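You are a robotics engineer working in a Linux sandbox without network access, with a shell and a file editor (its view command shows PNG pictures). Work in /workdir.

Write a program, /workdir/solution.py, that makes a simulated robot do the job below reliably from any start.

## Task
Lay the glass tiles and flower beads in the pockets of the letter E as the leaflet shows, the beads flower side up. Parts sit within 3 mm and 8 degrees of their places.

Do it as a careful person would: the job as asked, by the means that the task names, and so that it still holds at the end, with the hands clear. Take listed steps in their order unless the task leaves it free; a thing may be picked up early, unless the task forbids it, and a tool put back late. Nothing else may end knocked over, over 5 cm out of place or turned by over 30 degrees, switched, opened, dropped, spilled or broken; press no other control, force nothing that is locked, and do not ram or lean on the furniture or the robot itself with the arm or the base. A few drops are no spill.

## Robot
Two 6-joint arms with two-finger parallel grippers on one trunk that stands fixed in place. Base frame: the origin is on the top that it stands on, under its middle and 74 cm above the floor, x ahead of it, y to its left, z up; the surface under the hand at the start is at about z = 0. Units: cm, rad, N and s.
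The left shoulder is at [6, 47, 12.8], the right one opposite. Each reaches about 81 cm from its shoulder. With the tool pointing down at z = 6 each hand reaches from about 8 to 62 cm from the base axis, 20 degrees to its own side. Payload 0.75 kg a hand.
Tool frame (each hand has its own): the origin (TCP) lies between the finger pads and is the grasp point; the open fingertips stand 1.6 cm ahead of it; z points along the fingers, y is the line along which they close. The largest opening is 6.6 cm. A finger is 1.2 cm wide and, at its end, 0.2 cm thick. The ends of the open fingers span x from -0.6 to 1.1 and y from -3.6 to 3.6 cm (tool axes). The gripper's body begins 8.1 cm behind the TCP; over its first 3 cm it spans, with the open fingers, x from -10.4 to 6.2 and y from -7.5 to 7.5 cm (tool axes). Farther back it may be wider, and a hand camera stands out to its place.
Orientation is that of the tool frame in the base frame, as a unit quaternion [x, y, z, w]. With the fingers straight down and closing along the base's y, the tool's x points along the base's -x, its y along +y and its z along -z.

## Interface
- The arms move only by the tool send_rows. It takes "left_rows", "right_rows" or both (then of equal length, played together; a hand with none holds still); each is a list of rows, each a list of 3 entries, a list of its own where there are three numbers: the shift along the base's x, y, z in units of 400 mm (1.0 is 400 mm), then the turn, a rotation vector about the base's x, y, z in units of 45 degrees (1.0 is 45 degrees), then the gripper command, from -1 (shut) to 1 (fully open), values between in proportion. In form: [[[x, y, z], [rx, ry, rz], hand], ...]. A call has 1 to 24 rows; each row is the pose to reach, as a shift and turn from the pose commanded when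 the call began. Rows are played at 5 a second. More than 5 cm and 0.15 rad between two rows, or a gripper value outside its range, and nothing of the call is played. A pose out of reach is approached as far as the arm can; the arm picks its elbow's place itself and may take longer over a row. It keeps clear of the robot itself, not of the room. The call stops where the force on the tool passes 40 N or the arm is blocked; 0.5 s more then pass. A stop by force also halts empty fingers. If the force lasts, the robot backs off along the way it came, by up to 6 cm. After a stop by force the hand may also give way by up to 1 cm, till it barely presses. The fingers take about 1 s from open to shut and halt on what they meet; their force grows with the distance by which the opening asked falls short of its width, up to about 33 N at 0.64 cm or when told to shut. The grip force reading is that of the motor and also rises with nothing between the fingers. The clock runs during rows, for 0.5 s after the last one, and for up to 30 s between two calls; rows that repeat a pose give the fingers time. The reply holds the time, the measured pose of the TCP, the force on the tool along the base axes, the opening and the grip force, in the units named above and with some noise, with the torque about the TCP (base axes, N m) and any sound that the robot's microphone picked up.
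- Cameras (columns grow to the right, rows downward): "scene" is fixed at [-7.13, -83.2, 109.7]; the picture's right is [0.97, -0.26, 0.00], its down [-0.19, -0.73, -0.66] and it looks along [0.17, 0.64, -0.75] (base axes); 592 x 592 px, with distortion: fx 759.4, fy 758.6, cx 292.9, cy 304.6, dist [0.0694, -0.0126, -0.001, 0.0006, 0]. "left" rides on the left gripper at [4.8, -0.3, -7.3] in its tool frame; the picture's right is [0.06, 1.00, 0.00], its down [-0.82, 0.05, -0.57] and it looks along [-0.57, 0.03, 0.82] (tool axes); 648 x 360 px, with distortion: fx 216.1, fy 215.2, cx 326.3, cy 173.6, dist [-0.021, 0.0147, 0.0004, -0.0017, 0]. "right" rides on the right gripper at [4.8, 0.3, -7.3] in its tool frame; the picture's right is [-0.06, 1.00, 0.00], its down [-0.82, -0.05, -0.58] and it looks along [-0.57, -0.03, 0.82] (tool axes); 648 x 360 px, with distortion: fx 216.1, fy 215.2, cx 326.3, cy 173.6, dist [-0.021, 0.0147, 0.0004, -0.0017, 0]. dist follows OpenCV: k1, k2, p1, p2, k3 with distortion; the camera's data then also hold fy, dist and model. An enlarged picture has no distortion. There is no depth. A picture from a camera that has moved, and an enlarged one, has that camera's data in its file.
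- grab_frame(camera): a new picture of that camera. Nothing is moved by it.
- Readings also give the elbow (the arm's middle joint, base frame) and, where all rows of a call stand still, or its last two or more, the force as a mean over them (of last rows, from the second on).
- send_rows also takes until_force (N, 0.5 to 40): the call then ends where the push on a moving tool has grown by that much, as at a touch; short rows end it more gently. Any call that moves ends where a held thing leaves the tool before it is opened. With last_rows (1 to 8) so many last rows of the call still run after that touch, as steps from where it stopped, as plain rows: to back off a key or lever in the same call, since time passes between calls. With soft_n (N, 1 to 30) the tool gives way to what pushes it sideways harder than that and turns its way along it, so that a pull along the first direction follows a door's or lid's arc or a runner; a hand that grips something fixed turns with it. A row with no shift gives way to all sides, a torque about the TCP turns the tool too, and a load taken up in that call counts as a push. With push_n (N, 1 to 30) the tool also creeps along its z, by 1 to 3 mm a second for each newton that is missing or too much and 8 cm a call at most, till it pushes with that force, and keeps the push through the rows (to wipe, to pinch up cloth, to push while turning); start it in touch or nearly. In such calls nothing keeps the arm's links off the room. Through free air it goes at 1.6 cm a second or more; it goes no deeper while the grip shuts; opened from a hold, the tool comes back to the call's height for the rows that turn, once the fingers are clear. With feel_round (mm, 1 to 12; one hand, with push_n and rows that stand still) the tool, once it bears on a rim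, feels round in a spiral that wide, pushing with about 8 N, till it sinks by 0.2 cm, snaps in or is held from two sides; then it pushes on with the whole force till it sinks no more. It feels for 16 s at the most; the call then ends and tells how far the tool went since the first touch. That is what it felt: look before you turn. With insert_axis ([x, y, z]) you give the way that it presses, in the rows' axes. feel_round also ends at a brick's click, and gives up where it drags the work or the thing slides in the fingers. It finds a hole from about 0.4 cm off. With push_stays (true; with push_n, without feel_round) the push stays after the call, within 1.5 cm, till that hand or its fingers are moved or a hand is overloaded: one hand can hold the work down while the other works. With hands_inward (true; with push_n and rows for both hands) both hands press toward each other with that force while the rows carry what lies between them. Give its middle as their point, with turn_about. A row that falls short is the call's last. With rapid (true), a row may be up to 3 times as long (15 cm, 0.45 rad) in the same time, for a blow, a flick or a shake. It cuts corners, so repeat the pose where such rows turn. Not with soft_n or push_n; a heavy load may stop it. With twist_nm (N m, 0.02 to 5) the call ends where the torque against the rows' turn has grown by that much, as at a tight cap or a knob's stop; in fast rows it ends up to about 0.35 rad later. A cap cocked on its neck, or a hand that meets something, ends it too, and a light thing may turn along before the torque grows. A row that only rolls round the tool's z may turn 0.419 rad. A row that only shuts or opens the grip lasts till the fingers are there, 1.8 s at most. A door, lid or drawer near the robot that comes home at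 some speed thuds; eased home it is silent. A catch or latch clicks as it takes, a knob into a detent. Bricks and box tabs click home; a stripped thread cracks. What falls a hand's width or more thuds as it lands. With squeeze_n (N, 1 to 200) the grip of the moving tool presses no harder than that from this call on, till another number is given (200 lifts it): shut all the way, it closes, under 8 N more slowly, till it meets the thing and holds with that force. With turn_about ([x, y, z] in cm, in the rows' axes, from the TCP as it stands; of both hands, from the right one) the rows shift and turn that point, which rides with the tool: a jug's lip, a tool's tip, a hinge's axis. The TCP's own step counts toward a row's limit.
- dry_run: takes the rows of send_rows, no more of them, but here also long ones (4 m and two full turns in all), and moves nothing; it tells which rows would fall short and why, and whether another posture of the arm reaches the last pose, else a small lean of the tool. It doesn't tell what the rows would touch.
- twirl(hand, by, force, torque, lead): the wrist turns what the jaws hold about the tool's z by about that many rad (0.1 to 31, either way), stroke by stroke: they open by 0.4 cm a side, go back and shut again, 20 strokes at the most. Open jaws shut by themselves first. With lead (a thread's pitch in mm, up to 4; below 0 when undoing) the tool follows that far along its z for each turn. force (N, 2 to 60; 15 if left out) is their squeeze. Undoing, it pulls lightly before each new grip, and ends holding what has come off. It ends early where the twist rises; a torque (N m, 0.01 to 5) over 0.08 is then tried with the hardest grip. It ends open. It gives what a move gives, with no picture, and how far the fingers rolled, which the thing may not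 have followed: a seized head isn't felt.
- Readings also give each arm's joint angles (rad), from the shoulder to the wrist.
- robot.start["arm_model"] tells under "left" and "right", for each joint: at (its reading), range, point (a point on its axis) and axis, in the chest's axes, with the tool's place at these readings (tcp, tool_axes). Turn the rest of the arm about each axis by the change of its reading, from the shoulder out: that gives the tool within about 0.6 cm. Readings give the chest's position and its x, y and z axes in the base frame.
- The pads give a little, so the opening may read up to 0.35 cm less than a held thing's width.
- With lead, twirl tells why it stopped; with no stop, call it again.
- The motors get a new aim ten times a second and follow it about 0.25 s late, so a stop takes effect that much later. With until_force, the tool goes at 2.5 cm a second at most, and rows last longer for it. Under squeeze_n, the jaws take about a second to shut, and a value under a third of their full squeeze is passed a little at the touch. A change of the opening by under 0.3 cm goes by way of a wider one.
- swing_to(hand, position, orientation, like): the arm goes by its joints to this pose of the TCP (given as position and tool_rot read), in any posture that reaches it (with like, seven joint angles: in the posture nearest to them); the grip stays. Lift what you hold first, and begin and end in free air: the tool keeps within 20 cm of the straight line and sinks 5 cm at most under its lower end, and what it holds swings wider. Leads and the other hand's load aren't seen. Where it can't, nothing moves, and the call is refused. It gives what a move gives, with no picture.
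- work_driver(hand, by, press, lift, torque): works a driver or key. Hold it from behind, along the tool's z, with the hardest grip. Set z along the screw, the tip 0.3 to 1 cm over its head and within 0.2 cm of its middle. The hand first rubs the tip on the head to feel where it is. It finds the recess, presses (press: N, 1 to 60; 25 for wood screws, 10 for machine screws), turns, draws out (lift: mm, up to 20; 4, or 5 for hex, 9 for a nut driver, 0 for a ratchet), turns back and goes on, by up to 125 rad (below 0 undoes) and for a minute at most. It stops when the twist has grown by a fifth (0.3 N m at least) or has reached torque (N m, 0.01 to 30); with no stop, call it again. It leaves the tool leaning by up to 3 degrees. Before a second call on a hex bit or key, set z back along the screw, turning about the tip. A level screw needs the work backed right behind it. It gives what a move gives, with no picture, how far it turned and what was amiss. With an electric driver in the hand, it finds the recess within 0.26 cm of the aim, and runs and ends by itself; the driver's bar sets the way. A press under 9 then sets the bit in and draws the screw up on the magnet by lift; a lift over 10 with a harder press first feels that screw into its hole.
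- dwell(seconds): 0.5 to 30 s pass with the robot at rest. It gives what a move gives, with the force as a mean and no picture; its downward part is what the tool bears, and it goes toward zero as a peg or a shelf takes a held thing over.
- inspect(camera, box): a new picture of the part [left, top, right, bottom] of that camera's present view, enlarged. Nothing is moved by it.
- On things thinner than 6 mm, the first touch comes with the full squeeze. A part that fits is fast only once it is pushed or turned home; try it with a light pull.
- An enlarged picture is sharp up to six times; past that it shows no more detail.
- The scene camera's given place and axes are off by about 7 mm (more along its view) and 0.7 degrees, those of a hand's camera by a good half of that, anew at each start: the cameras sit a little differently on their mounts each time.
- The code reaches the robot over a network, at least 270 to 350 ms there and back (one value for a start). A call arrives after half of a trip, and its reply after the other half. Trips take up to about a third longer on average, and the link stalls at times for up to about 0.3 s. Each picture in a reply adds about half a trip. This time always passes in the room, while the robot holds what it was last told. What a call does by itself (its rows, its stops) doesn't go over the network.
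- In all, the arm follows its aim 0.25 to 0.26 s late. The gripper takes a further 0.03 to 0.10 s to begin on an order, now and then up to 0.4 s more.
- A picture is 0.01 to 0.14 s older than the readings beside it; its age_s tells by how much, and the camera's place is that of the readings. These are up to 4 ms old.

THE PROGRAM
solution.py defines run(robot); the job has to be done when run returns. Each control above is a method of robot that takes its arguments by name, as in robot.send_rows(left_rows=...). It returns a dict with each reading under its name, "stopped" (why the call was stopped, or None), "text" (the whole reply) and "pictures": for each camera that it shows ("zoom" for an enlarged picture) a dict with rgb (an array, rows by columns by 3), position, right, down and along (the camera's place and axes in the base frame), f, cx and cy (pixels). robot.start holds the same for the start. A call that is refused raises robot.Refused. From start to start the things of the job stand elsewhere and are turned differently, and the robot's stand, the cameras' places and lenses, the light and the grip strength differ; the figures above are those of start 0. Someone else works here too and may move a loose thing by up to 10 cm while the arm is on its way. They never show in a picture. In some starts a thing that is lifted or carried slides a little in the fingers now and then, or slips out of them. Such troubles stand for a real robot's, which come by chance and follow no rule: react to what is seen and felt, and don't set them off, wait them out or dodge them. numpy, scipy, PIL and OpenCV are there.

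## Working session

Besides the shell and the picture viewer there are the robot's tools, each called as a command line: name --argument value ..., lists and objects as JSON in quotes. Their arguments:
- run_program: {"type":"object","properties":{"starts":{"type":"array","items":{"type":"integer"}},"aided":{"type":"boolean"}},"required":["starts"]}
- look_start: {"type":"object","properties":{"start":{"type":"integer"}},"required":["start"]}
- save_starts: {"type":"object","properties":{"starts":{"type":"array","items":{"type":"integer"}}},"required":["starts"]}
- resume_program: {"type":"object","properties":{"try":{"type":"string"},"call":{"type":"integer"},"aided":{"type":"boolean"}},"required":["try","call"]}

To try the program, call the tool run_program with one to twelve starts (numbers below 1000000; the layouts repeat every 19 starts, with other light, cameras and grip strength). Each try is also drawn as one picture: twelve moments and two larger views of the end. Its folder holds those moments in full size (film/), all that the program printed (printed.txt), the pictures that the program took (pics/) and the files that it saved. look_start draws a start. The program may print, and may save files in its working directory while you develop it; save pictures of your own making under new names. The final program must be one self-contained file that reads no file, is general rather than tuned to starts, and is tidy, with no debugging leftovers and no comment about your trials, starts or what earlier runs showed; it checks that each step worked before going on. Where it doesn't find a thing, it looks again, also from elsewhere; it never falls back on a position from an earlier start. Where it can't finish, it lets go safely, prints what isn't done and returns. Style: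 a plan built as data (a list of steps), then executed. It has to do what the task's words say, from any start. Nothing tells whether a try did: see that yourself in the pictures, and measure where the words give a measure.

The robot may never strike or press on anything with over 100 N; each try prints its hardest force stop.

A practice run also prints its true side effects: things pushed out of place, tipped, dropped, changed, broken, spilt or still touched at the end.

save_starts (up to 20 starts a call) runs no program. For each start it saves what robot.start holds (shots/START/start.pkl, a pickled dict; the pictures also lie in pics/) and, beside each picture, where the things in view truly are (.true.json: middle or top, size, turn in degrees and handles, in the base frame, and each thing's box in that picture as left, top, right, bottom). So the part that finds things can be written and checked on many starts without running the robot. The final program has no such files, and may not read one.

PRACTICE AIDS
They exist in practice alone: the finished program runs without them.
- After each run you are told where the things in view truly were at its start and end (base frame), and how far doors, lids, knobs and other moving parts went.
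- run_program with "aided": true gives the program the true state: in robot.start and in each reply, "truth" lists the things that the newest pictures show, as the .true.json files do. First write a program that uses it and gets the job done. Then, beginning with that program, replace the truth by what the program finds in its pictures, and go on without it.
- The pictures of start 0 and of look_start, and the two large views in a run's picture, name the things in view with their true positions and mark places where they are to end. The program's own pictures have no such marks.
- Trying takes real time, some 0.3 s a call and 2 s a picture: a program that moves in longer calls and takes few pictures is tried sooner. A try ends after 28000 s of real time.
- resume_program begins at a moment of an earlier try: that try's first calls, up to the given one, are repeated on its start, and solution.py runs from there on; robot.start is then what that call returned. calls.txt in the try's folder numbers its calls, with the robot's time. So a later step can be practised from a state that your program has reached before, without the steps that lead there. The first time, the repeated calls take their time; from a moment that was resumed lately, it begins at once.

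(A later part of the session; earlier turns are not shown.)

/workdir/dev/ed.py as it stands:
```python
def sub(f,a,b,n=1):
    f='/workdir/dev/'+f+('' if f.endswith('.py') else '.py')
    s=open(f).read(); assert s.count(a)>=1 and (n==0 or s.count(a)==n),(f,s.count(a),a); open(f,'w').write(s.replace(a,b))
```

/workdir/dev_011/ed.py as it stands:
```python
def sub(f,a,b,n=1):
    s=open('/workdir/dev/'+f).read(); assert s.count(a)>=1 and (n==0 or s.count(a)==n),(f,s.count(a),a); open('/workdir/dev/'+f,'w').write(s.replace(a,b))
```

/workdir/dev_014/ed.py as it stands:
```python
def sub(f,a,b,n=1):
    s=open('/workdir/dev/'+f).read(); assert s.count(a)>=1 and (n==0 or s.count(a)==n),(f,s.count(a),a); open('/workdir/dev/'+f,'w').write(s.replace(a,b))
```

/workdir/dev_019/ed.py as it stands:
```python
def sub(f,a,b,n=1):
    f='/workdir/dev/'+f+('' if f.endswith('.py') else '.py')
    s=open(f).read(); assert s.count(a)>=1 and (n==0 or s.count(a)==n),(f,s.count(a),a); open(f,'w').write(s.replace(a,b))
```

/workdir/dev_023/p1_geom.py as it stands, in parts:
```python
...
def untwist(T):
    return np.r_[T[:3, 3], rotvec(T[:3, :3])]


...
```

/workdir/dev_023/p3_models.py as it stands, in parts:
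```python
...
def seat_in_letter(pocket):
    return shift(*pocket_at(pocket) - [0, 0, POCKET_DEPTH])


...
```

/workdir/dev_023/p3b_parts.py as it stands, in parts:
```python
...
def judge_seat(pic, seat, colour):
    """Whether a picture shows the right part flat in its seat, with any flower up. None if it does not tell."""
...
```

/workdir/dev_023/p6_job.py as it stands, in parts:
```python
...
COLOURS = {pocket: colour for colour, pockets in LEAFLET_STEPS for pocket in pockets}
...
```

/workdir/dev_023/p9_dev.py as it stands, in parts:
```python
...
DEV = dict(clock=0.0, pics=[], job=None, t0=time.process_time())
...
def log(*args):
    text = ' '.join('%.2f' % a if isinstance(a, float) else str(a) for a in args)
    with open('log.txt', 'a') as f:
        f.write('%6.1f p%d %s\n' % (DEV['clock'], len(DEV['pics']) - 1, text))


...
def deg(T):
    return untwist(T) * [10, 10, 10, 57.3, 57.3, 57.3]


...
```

```bash
cd /workdir && sed -n 1321,1800p solution.py
```

```text
        return [part for part in self.table.loose if part.colour == colour]

    def search(self, colour):
        """Look over the table until a loose part of this colour turns up. After a search in vain, the views differ."""
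        offset, askance = 6 * rot_z(2.4 * self.searches)[0] * bool(self.searches), 0.8 * np.sin(2 * self.searches)
        targets = [(self.last_place, 16, turn) for turn in (0, 1.5, -1.5) if self.last_place is not None]
        targets += [(spot + offset, 22, askance) for spot in grid([22, 36, 6, 50], [12, 35, -12, -35], [0])]
        targets += [(part.pose[:3, 3], 10, askance) for part in self.table.loose if not part.measured]
        self.last_place = None
        for number, (target, height, turn) in enumerate(targets):
            try:
                self.note_parts(self.view(self.arms, target, height, turn))
            except Trouble:
                self.recover()
            if number % 4 == 0 and not self.listed(colour):
                self.note_parts(self.scene())
            if self.listed(colour):
                return
        self.searches += 1
        self.empty_spots, self.lost = [], (colour, self.table.letter[:3, 3])
        raise Trouble(f'no {colour} part is to be seen')

    def measure(self, pic, part, doubt):
        """Fit a loose part in a hand's picture. Tells whether it is there and of the colour that it seemed to have."""
        hidden, guess = pic.mask(pic.fingers, 2), inv(pic.pose) @ part.pose
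        if part.measured:
            spans, shapes = (doubt, doubt, doubt / 2, 0.12), [part.shape]
        else:
            spans, shapes, guess = (1.0, 1.0, 0, np.pi / 4), [TILE, BEAD], guess @ shift(z=0.2)
        fits = [(fit_part(pic, guess, shape, spans, hidden), shape) for shape in shapes]
        fit, shape = max(fits, key=lambda pair: pair[0].score)
        if not part.astray and part.pose[2, 3] < LETTER_TOP / 2:
            fit = fit_lying(pic, fit, shape, hidden)
        colour = part_colour(pic, fit.pose, shape, hidden)
        if fit.share + outlined(pic, fit.pose, shape, hidden) < 1.2 or not colour or shape is not shape_of(colour):
            self.last_place = part.pose[:3, 3]
            if part.astray or any(part.distance(spot) < 1.5 for spot in self.empty_spots):
                self.lost = part.colour, self.last_place
            self.strike_off(part)
            return False
        turn = np.angle(petals(pic, fit.pose)) / 8 if shape.round and not part.astray else 0
        part.seen = fit.pose @ flat(0, 0, 0, turn)
        part.pose = pic.pose @ part.seen if part.astray else level(pic.pose @ part.seen)
        expected, part.colour, part.measured = part.colour, colour, True
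        return colour == expected

    def find_lost(self):
        """Look for the part that has fallen or sits badly. It may lie anyhow, and on the letter too."""
        (colour, near), table, self.lost = self.lost, self.table, None
        for height, turn in ((10, 0), (20, 1.5)):
            pic = self.view(self.arms, np.r_[near[:2], LETTER_TOP], height, turn)
            if apart(shift(*near), table.letter) < 20:
                self.track_letter(pic, 1.0)
            for middle in table.strays(pic, colour, near):
                part = self.examine(colour, middle)
                if part:
                    return part
        self.last_place = near * [1, 1, 0]

    def examine(self, colour, middle):
        """Fit a part of any attitude in two close pictures."""
        table, shape, found = self.table, shape_of(colour), []
        pics = [self.view(self.arms, middle, 6.5, turn, ASLANT / 2, AHEAD_BOX) for turn in (1.2, -1.2)]
        for pic, second in (pics, pics[::-1]):
            hidden, hidden_second = pic.mask(pic.fingers, 2), second.mask(second.fingers, 2)
            sight = next((spot for spot in table.strays(pic, colour, middle) if norm(spot - middle) < 2.5), middle)
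            for fit in fit_anyhow(pic, inv(pic.pose) @ shift(*sight), shape, hidden):
                place = pic.pose @ fit.pose
                if (table.can_lie(place, shape) and outlined(pic, fit.pose, shape, hidden) > 0.8
                        and part_colour(pic, fit.pose, shape, hidden) == colour):
                    other = fit_edges(second, inv(second.pose) @ place, shape.edges, (0.15, 0.15, 0.15, 0.02, 0.02, 0.02),
                                      (8, 5, 3, 2), 0.02, hidden=hidden_second)
                    upright = face_up(pic, fit.pose, shape) or face_up(second, other.pose, shape)
                    found.append(((fit.score + other.score) / 2, place, upright))
        score, place, upright = max(found, key=lambda match: match[0], default=(0, np.eye(4), False))
        if score < 0.42 or any(norm((place - other)[:3, 3]) < 0.8 for other in table.places(colour)):
            return None
        part = Part(colour, place)
        part.measured, part.astray, part.upright = True, True, upright
        table.loose = [other for other in table.loose if other.measured or other.distance(place[:2, 3]) > 2] + [part]
        return part

    # choosing

    def picks(self, part):
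        """The holds on a loose part. A tile in a tight place may also be taken off its middle."""
        period = np.pi if tilt_of(part.pose) > 0.6 else part.shape.period if part.measured else np.pi / 4
        lack = self.table.obstacles(but=part)
        found = holds(self.arms, part.pose, period, lack)
        if (found and found[0].cost < 2.5) or part.shape.round or part.astray:
            return found
        return holds(self.arms, part.pose, period, lack, (0, 0.6, -0.6))

    def drops(self, pocket):
        return holds(self.arms, self.table.seat(pocket), shape_of(COLOURS[pocket]).period, self.table.obstacles(letter=False))

    def choose(self, pocket):
        """The loose part for this pocket that leaves the best ones for the other pockets of its colour."""
        colour = COLOURS[pocket]
        if not self.listed(colour):
            self.search(colour)
        parts = self.listed(colour)
        pockets = [pocket] + [p for p in COLOURS if COLOURS[p] == colour and p != pocket and p not in self.table.filled]
        picks, drops = [self.picks(part) for part in parts], [self.drops(p) for p in pockets]
        costs = np.array([[effort(pick, drop) + 3 * part.failures for part, pick in zip(parts, picks)] for drop in drops])
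        costs[0] -= 2 * NO_WAY
        return parts[linear_sum_assignment(costs)[1][0]]

    def ways(self, part, pocket):
        """The holds on a part, the best first, each with whether it serves the pocket too."""
        picks, drops = self.picks(part), self.drops(pocket)
        direct = [(cost, pick, True) for cost, pick, _ in pairs(picks, drops)]
        relayed = [(pick.cost + RELAY_COST + (drops[0].cost if drops else 0), pick, False) for pick in picks]
        ways = {}
        for _, pick, serves in sorted(direct + relayed, key=lambda way: way[0] + 4 * part.shuns(way[1])):
            ways.setdefault(id(pick), (pick, serves))
        return list(ways.values())

    # handling

    def fetch(self, pocket):
        """Choose a part for a pocket, look at it closely and pick it up."""
        if self.lost:
            self.find_lost()
        part = next((part for part in self.table.loose if part.astray), None) or self.choose(pocket)
        if part.astray and part.upright and part.colour == COLOURS[pocket] and self.table.holds(pocket, part.pose):
            self.table.loose.remove(part)
            return self.table.filled.append(pocket)
        part.failures += 1
        if not part.astray and not self.look_over(part, pocket):
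            return
        for hold, serves in self.ways(part, pocket)[:8]:
            hold.arm.opening = hold.opening
            if self.go(hold.arm, shift(*rot_z(yaw_of(hold.tip)) @ [hold.offset, 0, 2.4]) @ hold.tip):
                part.shunned.append(yaw_of(hold.tip))
                self.reach_round(part, hold)
                return self.lift(part, hold.arm, serves and not part.astray)
        part.astray = False
        raise Trouble('the part is out of reach')

    def look_over(self, part, pocket):
        """Measure a part and what stands round it from close by. Tells whether it is there and suits the pocket."""
        table, ways, part.measured = self.table, self.ways(part, pocket), False
        if part.failures > 4:
            self.strike_off(part)
            return False
        pic = self.view([ways[0][0].arm] if ways else self.arms, part.pose[:3, 3] + [0, 0, 0.6], 8)
        if table.from_letter(part.pose[:3, 3]) < 4:
            self.track_letter(pic, 1.0)
        self.note_parts(pic, part)
        if not self.measure(pic, part, 1.0):
            return False
        part.tray = Overview(pic, TRAY_HIGH, 0.12, table.covered(pic)).tray_beside(part.pose[:2, 3])
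        return part.colour == COLOURS[pocket]

    def sight_part(self, part, hold, doubt):
        """Look at a part from between the fingers, and tell where their tips have to go."""
        if not self.measure(hold.arm.look(CLOSE_BOX), part, doubt):
            raise Trouble('the part is not where it was')
        return grip_pose(part.pose, yaw_of(part.pose), hold.lean, hold.offset)

    def reach_round(self, part, hold):
        """Lower the fingers round a part, looking as they go down. If they rest on something, they are narrowed."""
        arm = hold.arm
        part.pose = turned_like(part.pose, yaw_of(hold.tip), part.shape.period)
        tip = self.sight_part(part, hold, 0.9)
        arm.step(shift(z=1.1) @ tip, turn=True)
        for opening, leeway in ((hold.opening, 0.13), (NARROW - 0.1, 0.32)):
            arm.opening = opening
            arm.settle(shift(z=1.0) @ tip, (opening - 2.2) / 5, 0.4, 3)
            if (arm.tip() - tip)[2, 3] > 1.45:
                raise Trouble('something is in the way of the fingers')
            for _ in range(2):
                arm.settle(tip, 0.2, 0.09, 2)
                tip = self.sight_part(part, hold, 0.3)
                miss = (arm.tip() - tip)[:3, 3]
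                if norm(miss[:2]) < 0.3 and -0.13 < miss[2] < leeway:
                    return
        raise Trouble('the fingers do not get round the part')

    def lift(self, part, arm, ready):
        """Shut the fingers, which squares the part to them, and lift it."""
        arm.grip(SHUT)
        if arm.width > 2 * PART_HALF + 0.05:
            arm.grip(ROOMY)
            raise Trouble('the fingers have caught more than the part')
        self.table.loose.remove(part)
        self.load, part.arm, part.ready, part.failures = part, arm, ready, 0
        x, _, z = carry(part.held, [0, 0, PART_HIGH / 2])
        part.seen = arm.tip_in_camera @ pose(rot_y(np.pi + part.lean), (x, 0, z)) @ shift(z=-PART_HIGH / 2)
        arm.step(shift(z=2.5) @ arm.tip())
        self.check_load()

    def check_load(self):
        """Make sure that the part is still held, and see how it sits in the fingers."""
        part = self.load
        if not part.arm.holding():
            raise Trouble('the part is not in the fingers')
        pic = part.arm.look(CLOSE_BOX)
        fit = fit_held(pic, part.seen, part.shape, pic.mask(pic.fingers, 1))
        if fit.share > 0.55:
            part.seen = fit.pose
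        elif not part.arm.still_holding():
            raise Trouble('the part has slipped out')
        if fit.share <= 0.55 or not part.held_well():
            part.ready = False

    def carrying_look(self):
        """A wide picture from the carrying hand. If the part has slid in the fingers, it is measured afresh."""
        part, arm = self.load, self.load.arm
        pic = arm.look(WIDE_BOX)
        fit = fit_edges(pic, part.seen, part.shape.sunk.details, (0.2, 0.1, 0.005, 0.005, 0.005, 0.03), (3, 2, 2), 0.02,
                        hidden=pic.mask(pic.fingers, 1))
        if not arm.holding() or fit.share < 0.65 or norm((fit.pose - part.seen)[:3, 3]) > 0.05:
            self.check_load()
        return pic

    def bringing(self, place, height, turn=True):
        """The tip pose that brings the held part to a height over a place."""
        held = self.load.held
        axes = place if turn else self.load.arm.tip() @ held
        return pose(axes[:3, :3], place[:3, 3] + [0, 0, height]) @ inv(held)

    def sight_pocket(self, pocket, doubt):
        """The pose of a pocket's seat as the carrying hand sees it, and the held part's pose in that seat's frame."""
        part, arm = self.load, self.load.arm
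        pic = self.carrying_look()
        letter = self.sight_letter(pic, arm, doubt)
        seat = turned_like(pic.pose @ letter @ seat_in_letter(pocket), yaw_of(pic.pose @ part.seen), part.shape.period)
        miss = untwist(inv(seat) @ pic.pose @ part.seen)
        return seat, miss

    def insert(self, pocket):
        """Carry the held part over its pocket, line it up by sight, set it in and let go."""
        part, arm, lack = self.load, self.load.arm, self.table.obstacles(letter=False)
        options = puts(part, self.table.seat(pocket), lack)[:4]
        put = next((put for put in options if self.go(arm, shift(z=2.2) @ put.tip)), None)
        lean, lowered, bias = part.lean, 0, np.zeros(2)
        for attempt in range(20 if put else 0):
            seat, miss = self.sight_pocket(pocket, 0.5 if attempt else 4)
            height, askew = miss[2], norm(miss[3:])
            if not part.ready:
                return
            if lowered and height + PART_HALF * norm(miss[3:5]) < 0.32 and np.abs(miss[:2]).max() < 0.17:
                if height > 0.1:
                    arm.step(self.bringing(seat, -0.03, turn=False), touching=True)
                self.release(put.opening)
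                self.table.filled.append(pocket)
                if not self.verdicts(arm.look(WIDE_BOX), [pocket])[pocket]:
                    self.confirm(pocket)
                return
            if abs(part.lean - lean) > 0.1:
                raise Trouble('the part has swung in the fingers')
            if lowered and height < POCKET_DEPTH + 0.08:      # it rests on the rim: aim off the other way
                bias = np.clip(0.7 * bias - 0.5 * miss[:2], -0.09, 0.09)
            seat, off = seat @ shift(*bias), np.abs(miss[:2] - bias).max()
            aligned = off < (0.105 if attempt < 8 else 0.14) and askew < 0.05 and height < 1.1
            lowered = lowered + 1 if aligned and lowered < 2 else 0
            if lowered:
                arm.step(self.bringing(seat, 0.22 - 0.12 * lowered, turn=False), touching=True)
            elif askew > 0.05 or off > 0.45 or height > 2:
                arm.step(self.bringing(seat, 1.45), turn=True)
            else:
                arm.step(self.bringing(seat, 0.75, turn=False))
        part.ready = False
        raise Trouble('the part does not go into its pocket')

    def release(self, opening):
        arm, self.load = self.load.arm, None
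        arm.grip(opening)
        arm.step(shift(z=2.4) @ arm.tip())

    def free_places(self, drops, tilt, lack):
        """Spots on the bare table for the held part, each with the way to put it there. The handiest come first."""
        part, arm, table = self.load, self.load.arm, self.table
        ground, options = Overview(self.scenes[-1], 0, 0.25, table.covered(self.scenes[-1])), []
        spots = [spot for spot in grid(np.arange(10, 45, 3.0), np.arange(-36, 37, 3.0), [0])
                 if lack(pointing(spot + [0, 0, GRIP_HEIGHT], 0), WIDEST) < 0.1 and table.room(spot) > 5.5]
        middle = np.mean([arm.shoulder] + [drop.arm.shoulder for drop in drops[:1]], 0) * [0, 0.45, 0] + [18, 0, 0]
        for spot in sorted(spots, key=lambda spot: norm(spot - middle)):
            place = flat(*spot, yaw_of(table.letter))
            for put in puts(part, place, lack, tilt)[:1] if len(options) < 24 and ground.plain(spot[:2]) else []:
                onward = effort(holds(self.arms, place, part.shape.period, lack), drops) if drops else 0
                options.append((put.cost + onward, spot, put))
        return [(spot, put) for _, spot, put in sorted(options, key=lambda option: option[0])]

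    def set_down(self, pocket=None):
        """Lay the held part on the table, from where it goes well into its pocket; failing that, where it came from."""
        part, arm, table, lack = self.load, self.load.arm, self.table, self.table.obstacles()
        tilt = part.lean - np.clip(part.lean, *LEAN_RANGE)
        options = [(spot, put, 4.5) for spot, put in self.free_places(self.drops(pocket) if pocket else [], tilt, lack)[:8]]
        options += [(part.pose[:3, 3], put, 2.8) for put in puts(part, level(part.pose), lack, tilt)[:2]]
        for spot, put, room in options:
            place = put.tip @ part.held
            above = [shift(z=6) @ put.tip @ shift(x=back) for back in (3, 0)]
            if not any(np.isfinite(arm.strain(tip)) and self.go(arm, tip) for tip in above):
                continue
            self.note_parts(self.carrying_look())
            if table.room(spot) > room and self.go(arm, self.bringing(place, 1.5)):
                arm.step(self.bringing(place, 0.7), turn=True)
                for height in (0, -0.2):
                    arm.step(self.bringing(place, height, turn=False), touching=True)
                table.loose.append(Part(part.colour, level(arm.tip() @ part.held, 0)))
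                return self.release(ROOMY)
        raise Trouble('there is no room to lay the part down')

    # checking

    def verdicts(self, pic, pockets):
        """For each of these pockets, whether a picture shows it well filled. None if it does not tell."""
        letter = self.track_letter(pic, 0.5)
        found = {pocket: None if letter is None else judge_seat(pic, letter @ seat_in_letter(pocket), COLOURS[pocket])
                 for pocket in pockets}
        return found

    def confirm(self, pocket):
        """Look at a filled pocket from several sides. If the part sits badly, the pocket counts as empty again."""
        verdicts = []
        for turn in (0, 1.2, -1.2, 2.2):
            top = carry(self.table.seat(pocket), [0, 0, PART_HIGH])
            verdicts.append(self.verdicts(self.view(self.arms, top, 5.5, turn, ASLANT), [pocket])[pocket])
            if verdicts[-1]:
                return
        if verdicts.count(False) > 1:
            self.table.filled.remove(pocket)
            self.lost = COLOURS[pocket], self.table.seat(pocket)[:3, 3]
            raise Trouble('the part does not sit in its pocket')

    # the steps

    def fill(self, pocket):
        """Get the right part into a pocket, by way of the table if one hand cannot do it alone."""
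        for _ in range(10):
            if pocket in self.table.filled:
                return
            if not self.load:
                self.fetch(pocket)
            elif self.load.ready and self.load.colour == COLOURS[pocket]:
                self.insert(pocket)
            else:
                self.set_down(pocket)
        raise Trouble('the pocket is still empty')

    def review(self):
        """Look over all the pockets once more."""
        table = self.table
        for row in (0, 3, 6):
            pic = self.view(self.arms, carry(table.letter, pocket_at((row, 1.5))), 7, slant=ASLANT / 2)
            verdicts = self.verdicts(pic, [pocket for pocket in table.filled if pocket not in self.reviewed])
            self.reviewed += [pocket for pocket in verdicts if verdicts[pocket]]

    def put_right(self, pocket):
        """Take a closer look at a pocket that did not pass the review, and fill it if need be."""
        if pocket in self.table.filled and pocket not in self.reviewed:
            self.confirm(pocket)
        self.fill(pocket)

    def empty_hands(self):
        if self.load:
            self.set_down()

    def recover(self):
        """After a trouble: note a lost part, and lift the hands clear."""
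        self.trouble = None
        if self.load and not self.load.arm.still_holding():
            self.lost, self.load = (self.load.colour, self.load.arm.tip()[:3, 3]), None
        for arm in self.arms:
            if arm.tip()[2, 3] < CRUISE - 0.5:
                try:
                    arm.step(shift(z=CRUISE - arm.tip()[2, 3]) @ arm.tip())
                except (Trouble, self.robot.Refused):
                    continue


# ------------------------------------------------------------------ the plan

Step = namedtuple('Step', 'stage name action args')


def make_plan(job):
    """The steps in their order. If the preparing fails, the work is left out, but never the ending."""
    return ([Step('prepare', 'find the letter and the leaflet', job.get_bearings, ())]
            + [Step('prepare', f'calibrate the {arm.side} hand', job.calibrate, (arm,)) for arm in job.arms]
            + [Step('prepare', 'match the two hands', job.match_hands, ()),
               Step('prepare', 'list the parts', job.take_stock, ())]
            + [Step('work', f'lay {describe(pocket)}', job.fill, (pocket,)) for pocket in COLOURS]
            + [Step('work', 'review the pockets', job.review, ())]
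            + [Step('work', f'put right {describe(pocket)}', job.put_right, (pocket,)) for pocket in COLOURS]
            + [Step('end', 'empty the hands', job.empty_hands, ())]
            + [Step('end', f'draw the {arm.side} hand back', job.park, (arm,)) for arm in job.arms])


def describe(pocket):
    kind = 'bead' if COLOURS[pocket] in BEADS else 'tile'
    return f'the {COLOURS[pocket]} {kind} of row {pocket[0] + 1}, column {pocket[1] + 1}'


def carry_out(job, step):
    """Take a step, afresh after each trouble. Tells whether it has succeeded."""
    for _ in range(6):
        try:
            if job.trouble:
                job.recover()
            step.action(*step.args)
            return True
        except Exception as trouble:
            job.trouble = trouble
    print(f'Could not {step.name}: {job.trouble}.')
    return False


def run(robot):
    job, prepared = Job(robot), True
    for step in make_plan(job):
        if prepared or step.stage == 'end':
            if not carry_out(job, step) and step.stage == 'prepare':
                prepared = False
    for pocket in COLOURS:
        if pocket not in job.table.filled:
            print(f'Not done: {describe(pocket)} does not sit in its pocket.')
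```

```bash
cd /workdir && grep -n "# DEV" dev/p[0-6]*.py | cut -c1-220; cat build.py; sed -n 1,80p dev/p9_dev.py
```

```text
dev/p3b_parts.py:183:    log('SEATED?', colour, fit.score, lead, part_colour(pic, fit.pose, shape, hidden), fit.share, deg(inv(seat) @ fit.pose), abs(petals(pic, fit.pose)))  # DEV
dev/p4_arm.py:104:        keep(pic, self)  # DEV
dev/p4_arm.py:132:        if 'every row is in reach' not in reply['text']: log('dry', reply['text'][:300])  # DEV
dev/p4_arm.py:141:        DEV['clock'] = self.reading['clock']  # DEV
dev/p4_arm.py:152:            log('SHORT', untwist(inv(aims[-1]) @ self.tool()), stopped, self.reading['text'][:300])  # DEV
dev/p4_arm.py:177:        log('   step', (tip[:3, 3] - self.tip()[:3, 3]) * 10, 'turn' * bool(turn), 'touch' * bool(touching))  # DEV
dev/p4_arm.py:221:    log('calibrate', len(arms), best.x[:3], best.x[3:].reshape(len(arms), -1)[:, :6].ravel() * 1000, np.abs(best.fun).max())  # DEV
dev/p6_job.py:24:        DEV['job'] = self  # DEV
dev/p6_job.py:33:                log('   went', arm.side, arm.polar(tip), len(chain), (tip - arm.tip())[:3, 3] * 10)  # DEV
dev/p6_job.py:35:        log('   no route', arm.side, arm.polar(tip))  # DEV
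dev/p6_job.py:61:        keep(pic)  # DEV
dev/p6_job.py:71:        log('find letter', fit.found, fit.share, deg(pic.grounded(fit.pose, LETTER_TOP)))  # DEV
dev/p6_job.py:88:        log('  letter', fit.found, fit.share, deg(inv(self.table.letter) @ pic.pose @ fit.pose))  # DEV
dev/p6_job.py:128:                log('leaflet', fit.found, fit.share, deg(level(pic.pose @ fit.pose, 0)))  # DEV
dev/p6_job.py:143:            log('  fingers', fit.share, deg(inv(usual) @ fit.pose))  # DEV
dev/p6_job.py:158:            log('  again', deg(inv(arm.letter) @ self.table.letter))  # DEV
dev/p6_job.py:163:        log('  letter at', deg(self.table.letter))  # DEV
dev/p6_job.py:174:        log('scene letter', fit.found, fit.share, deg(inv(table.letter) @ seen))  # DEV
dev/p6_job.py:182:        log('stock', self.scene_error[:2, 3], len(self.table.loose))  # DEV
dev/p6_job.py:195:                    log('  new part', colour, xy)  # DEV
dev/p6_job.py:205:        log('  gone', part.colour, part.pose[:2, 3])  # DEV
dev/p6_job.py:220:            log('NOTE search', colour, target)  # DEV
dev/p6_job.py:245:        log('  part', part.colour, colour, np.array([(f.share, f.score) for f, _ in fits]).ravel(), deg(inv(part.pose) @ pic.pose @ fit.pose), 'at', (pic.pose @ fit.pose)[:3, 3], abs(petals(pic, fit.pos
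dev/p6_job.py:246:        log('  outlined', fit.share, outlined(pic, fit.pose, shape, hidden))  # DEV
dev/p6_job.py:288:        log('NOTE examine', colour, middle, score, carry(place, [0, 0, 0.6]), np.degrees([tilt_of(place), yaw_of(place)]), upright)  # DEV
dev/p6_job.py:319:        log('choose', pocket, colour, costs.round(1).tolist())  # DEV
dev/p6_job.py:368:        if part.tray is not None: log('  tray', (inv(part.tray) @ part.pose)[:2, 3] - TRAY_HALF)  # DEV
dev/p6_job.py:380:        log('pick', arm.side, part.colour, part.pose[:3, 3], arm.polar(hold.tip), hold.cost, hold.opening, "NOTE offset" * bool(hold.offset))  # DEV
dev/p6_job.py:393:                log('  grip miss', miss * 10)  # DEV
dev/p6_job.py:396:            log('NOTE second descent')  # DEV
dev/p6_job.py:409:        log('  shut', arm.width, deg(pose(rot_y(np.pi)) @ part.held))  # DEV
dev/p6_job.py:420:        log('  held', part.arm.width, fit.share, fit.score, deg(inv(part.seen) @ fit.pose))  # DEV
dev/p6_job.py:427:            log('NOTE poor hold')  # DEV
dev/p6_job.py:428:        log('  grip height', deg(pose(rot_y(np.pi)) @ part.held))  # DEV
dev/p6_job.py:436:        log('  still', arm.width, fit.share, fit.score, deg(inv(part.seen) @ fit.pose))  # DEV
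dev/p6_job.py:454:        log('  MISS', miss * [10, 10, 10, 57.3, 57.3, 57.3], arm.reading[arm.side + '_ft_force'])  # DEV
dev/p6_job.py:463:        if put: log('drop', pocket, arm.polar(put.tip), put.cost, put.opening)  # DEV
dev/p6_job.py:481:                log('  bias', bias * 10)  # DEV
dev/p6_job.py:520:            log('set down', spot, arm.polar(put.tip), tilt)  # DEV
dev/p6_job.py:530:                log('  put', (arm.tip() @ part.held)[:3, 3])  # DEV
dev/p6_job.py:542:        log('  verdicts', found)  # DEV
dev/p6_job.py:549:            log('NOTE unconfirmed', pocket)  # DEV
dev/p6_job.py:637:            log('TROUBLE', trouble, '' if isinstance(trouble, Trouble) else 'Traceback ' + traceback.format_exc())  # DEV
dev/p6_job.py:647:            log('=====', step.name)  # DEV
import sys,re
final='final' in sys.argv
parts='p0_head p1_geom p2_vision p3_models p3b_parts p4_arm p5_table p6_job'.split()
text='\n\n\n'.join(open(f'/workdir/dev/{p}.py').read().strip('\n') for p in parts)+'\n'
if final:
    text=''.join(l for l in text.splitlines(True) if not l.rstrip().endswith('# DEV'))
else:
    text+=open('/workdir/dev/p9_dev.py').read()
    for a in sys.argv[1:]:
        if a.endswith('.py'): text+='\n'+open(a).read()
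compile(text,'solution.py','exec')
open('/workdir/solution.py','w').write(text)
print(len(text.splitlines()),'lines')


import pickle, time, traceback
DEV = dict(clock=0.0, pics=[], job=None, t0=time.process_time())
np.set_printoptions(precision=2, suppress=True, linewidth=200)


def log(*args):
    text = ' '.join('%.2f' % a if isinstance(a, float) else str(a) for a in args)
    with open('log.txt', 'a') as f:
        f.write('%6.1f p%d %s\n' % (DEV['clock'], len(DEV['pics']) - 1, text))


def keep(pic, arm=None, reply={}):
    t = DEV['job'].table
    e = dict(f=pic.f, centre=pic.centre, pose=pic.pose.copy(), letter=t.letter, leaflet=t.leaflet, filled=list(t.filled),
             loose=[(p.colour, p.pose, p.measured) for p in t.loose], clock=DEV['clock'])
    if arm:
        e.update(side=arm.side, tool=arm.tool(), tip=pic.pose @ arm.tip_in_camera, tic=arm.tip_in_camera, width=arm.width, errors=arm.errors,
                 seen=DEV['job'].load.seen if DEV['job'].load else None, truth=reply.get('truth'))
    DEV['pics'].append(e)
    if len(DEV['pics']) % 10 == 0:
        dump()


def dump():
    pickle.dump(DEV['pics'], open('log.pkl', 'wb'))


def deg(T):
    return untwist(T) * [10, 10, 10, 57.3, 57.3, 57.3]


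real_run = run


def run(robot):
    try:
        real_run(robot)
    except Exception:
        log(traceback.format_exc())
        print(traceback.format_exc()[-900:])
    log('cpu', time.process_time() - DEV['t0'])
    dump()
```

```bash
cd /workdir && python3 - <<'E'
exec(open('dev/ed.py').read())
sub('p6_job','''        found = {pocket: None if letter is None else judge_seat(pic, letter @ seat_in_letter(pocket), COLOURS[pocket])
                 for pocket in pockets}
        log('  verdicts', found)  # DEV
        return found
''','''        return {pocket: None if letter is None else judge_seat(pic, letter @ seat_in_letter(pocket), COLOURS[pocket])
                for pocket in pockets}
''')
sub('p6_job','''        miss = untwist(inv(seat) @ pic.pose @ part.seen)
        log('  MISS', miss * [10, 10, 10, 57.3, 57.3, 57.3], arm.reading[arm.side + '_ft_force'])  # DEV
        return seat, miss
''','''        log('  MISS', deg(inv(seat) @ pic.pose @ part.seen), arm.reading[arm.side + '_ft_force'])  # DEV
        return seat, untwist(inv(seat) @ pic.pose @ part.seen)
''')
E
python3 build.py
```

```text
1825 lines
```

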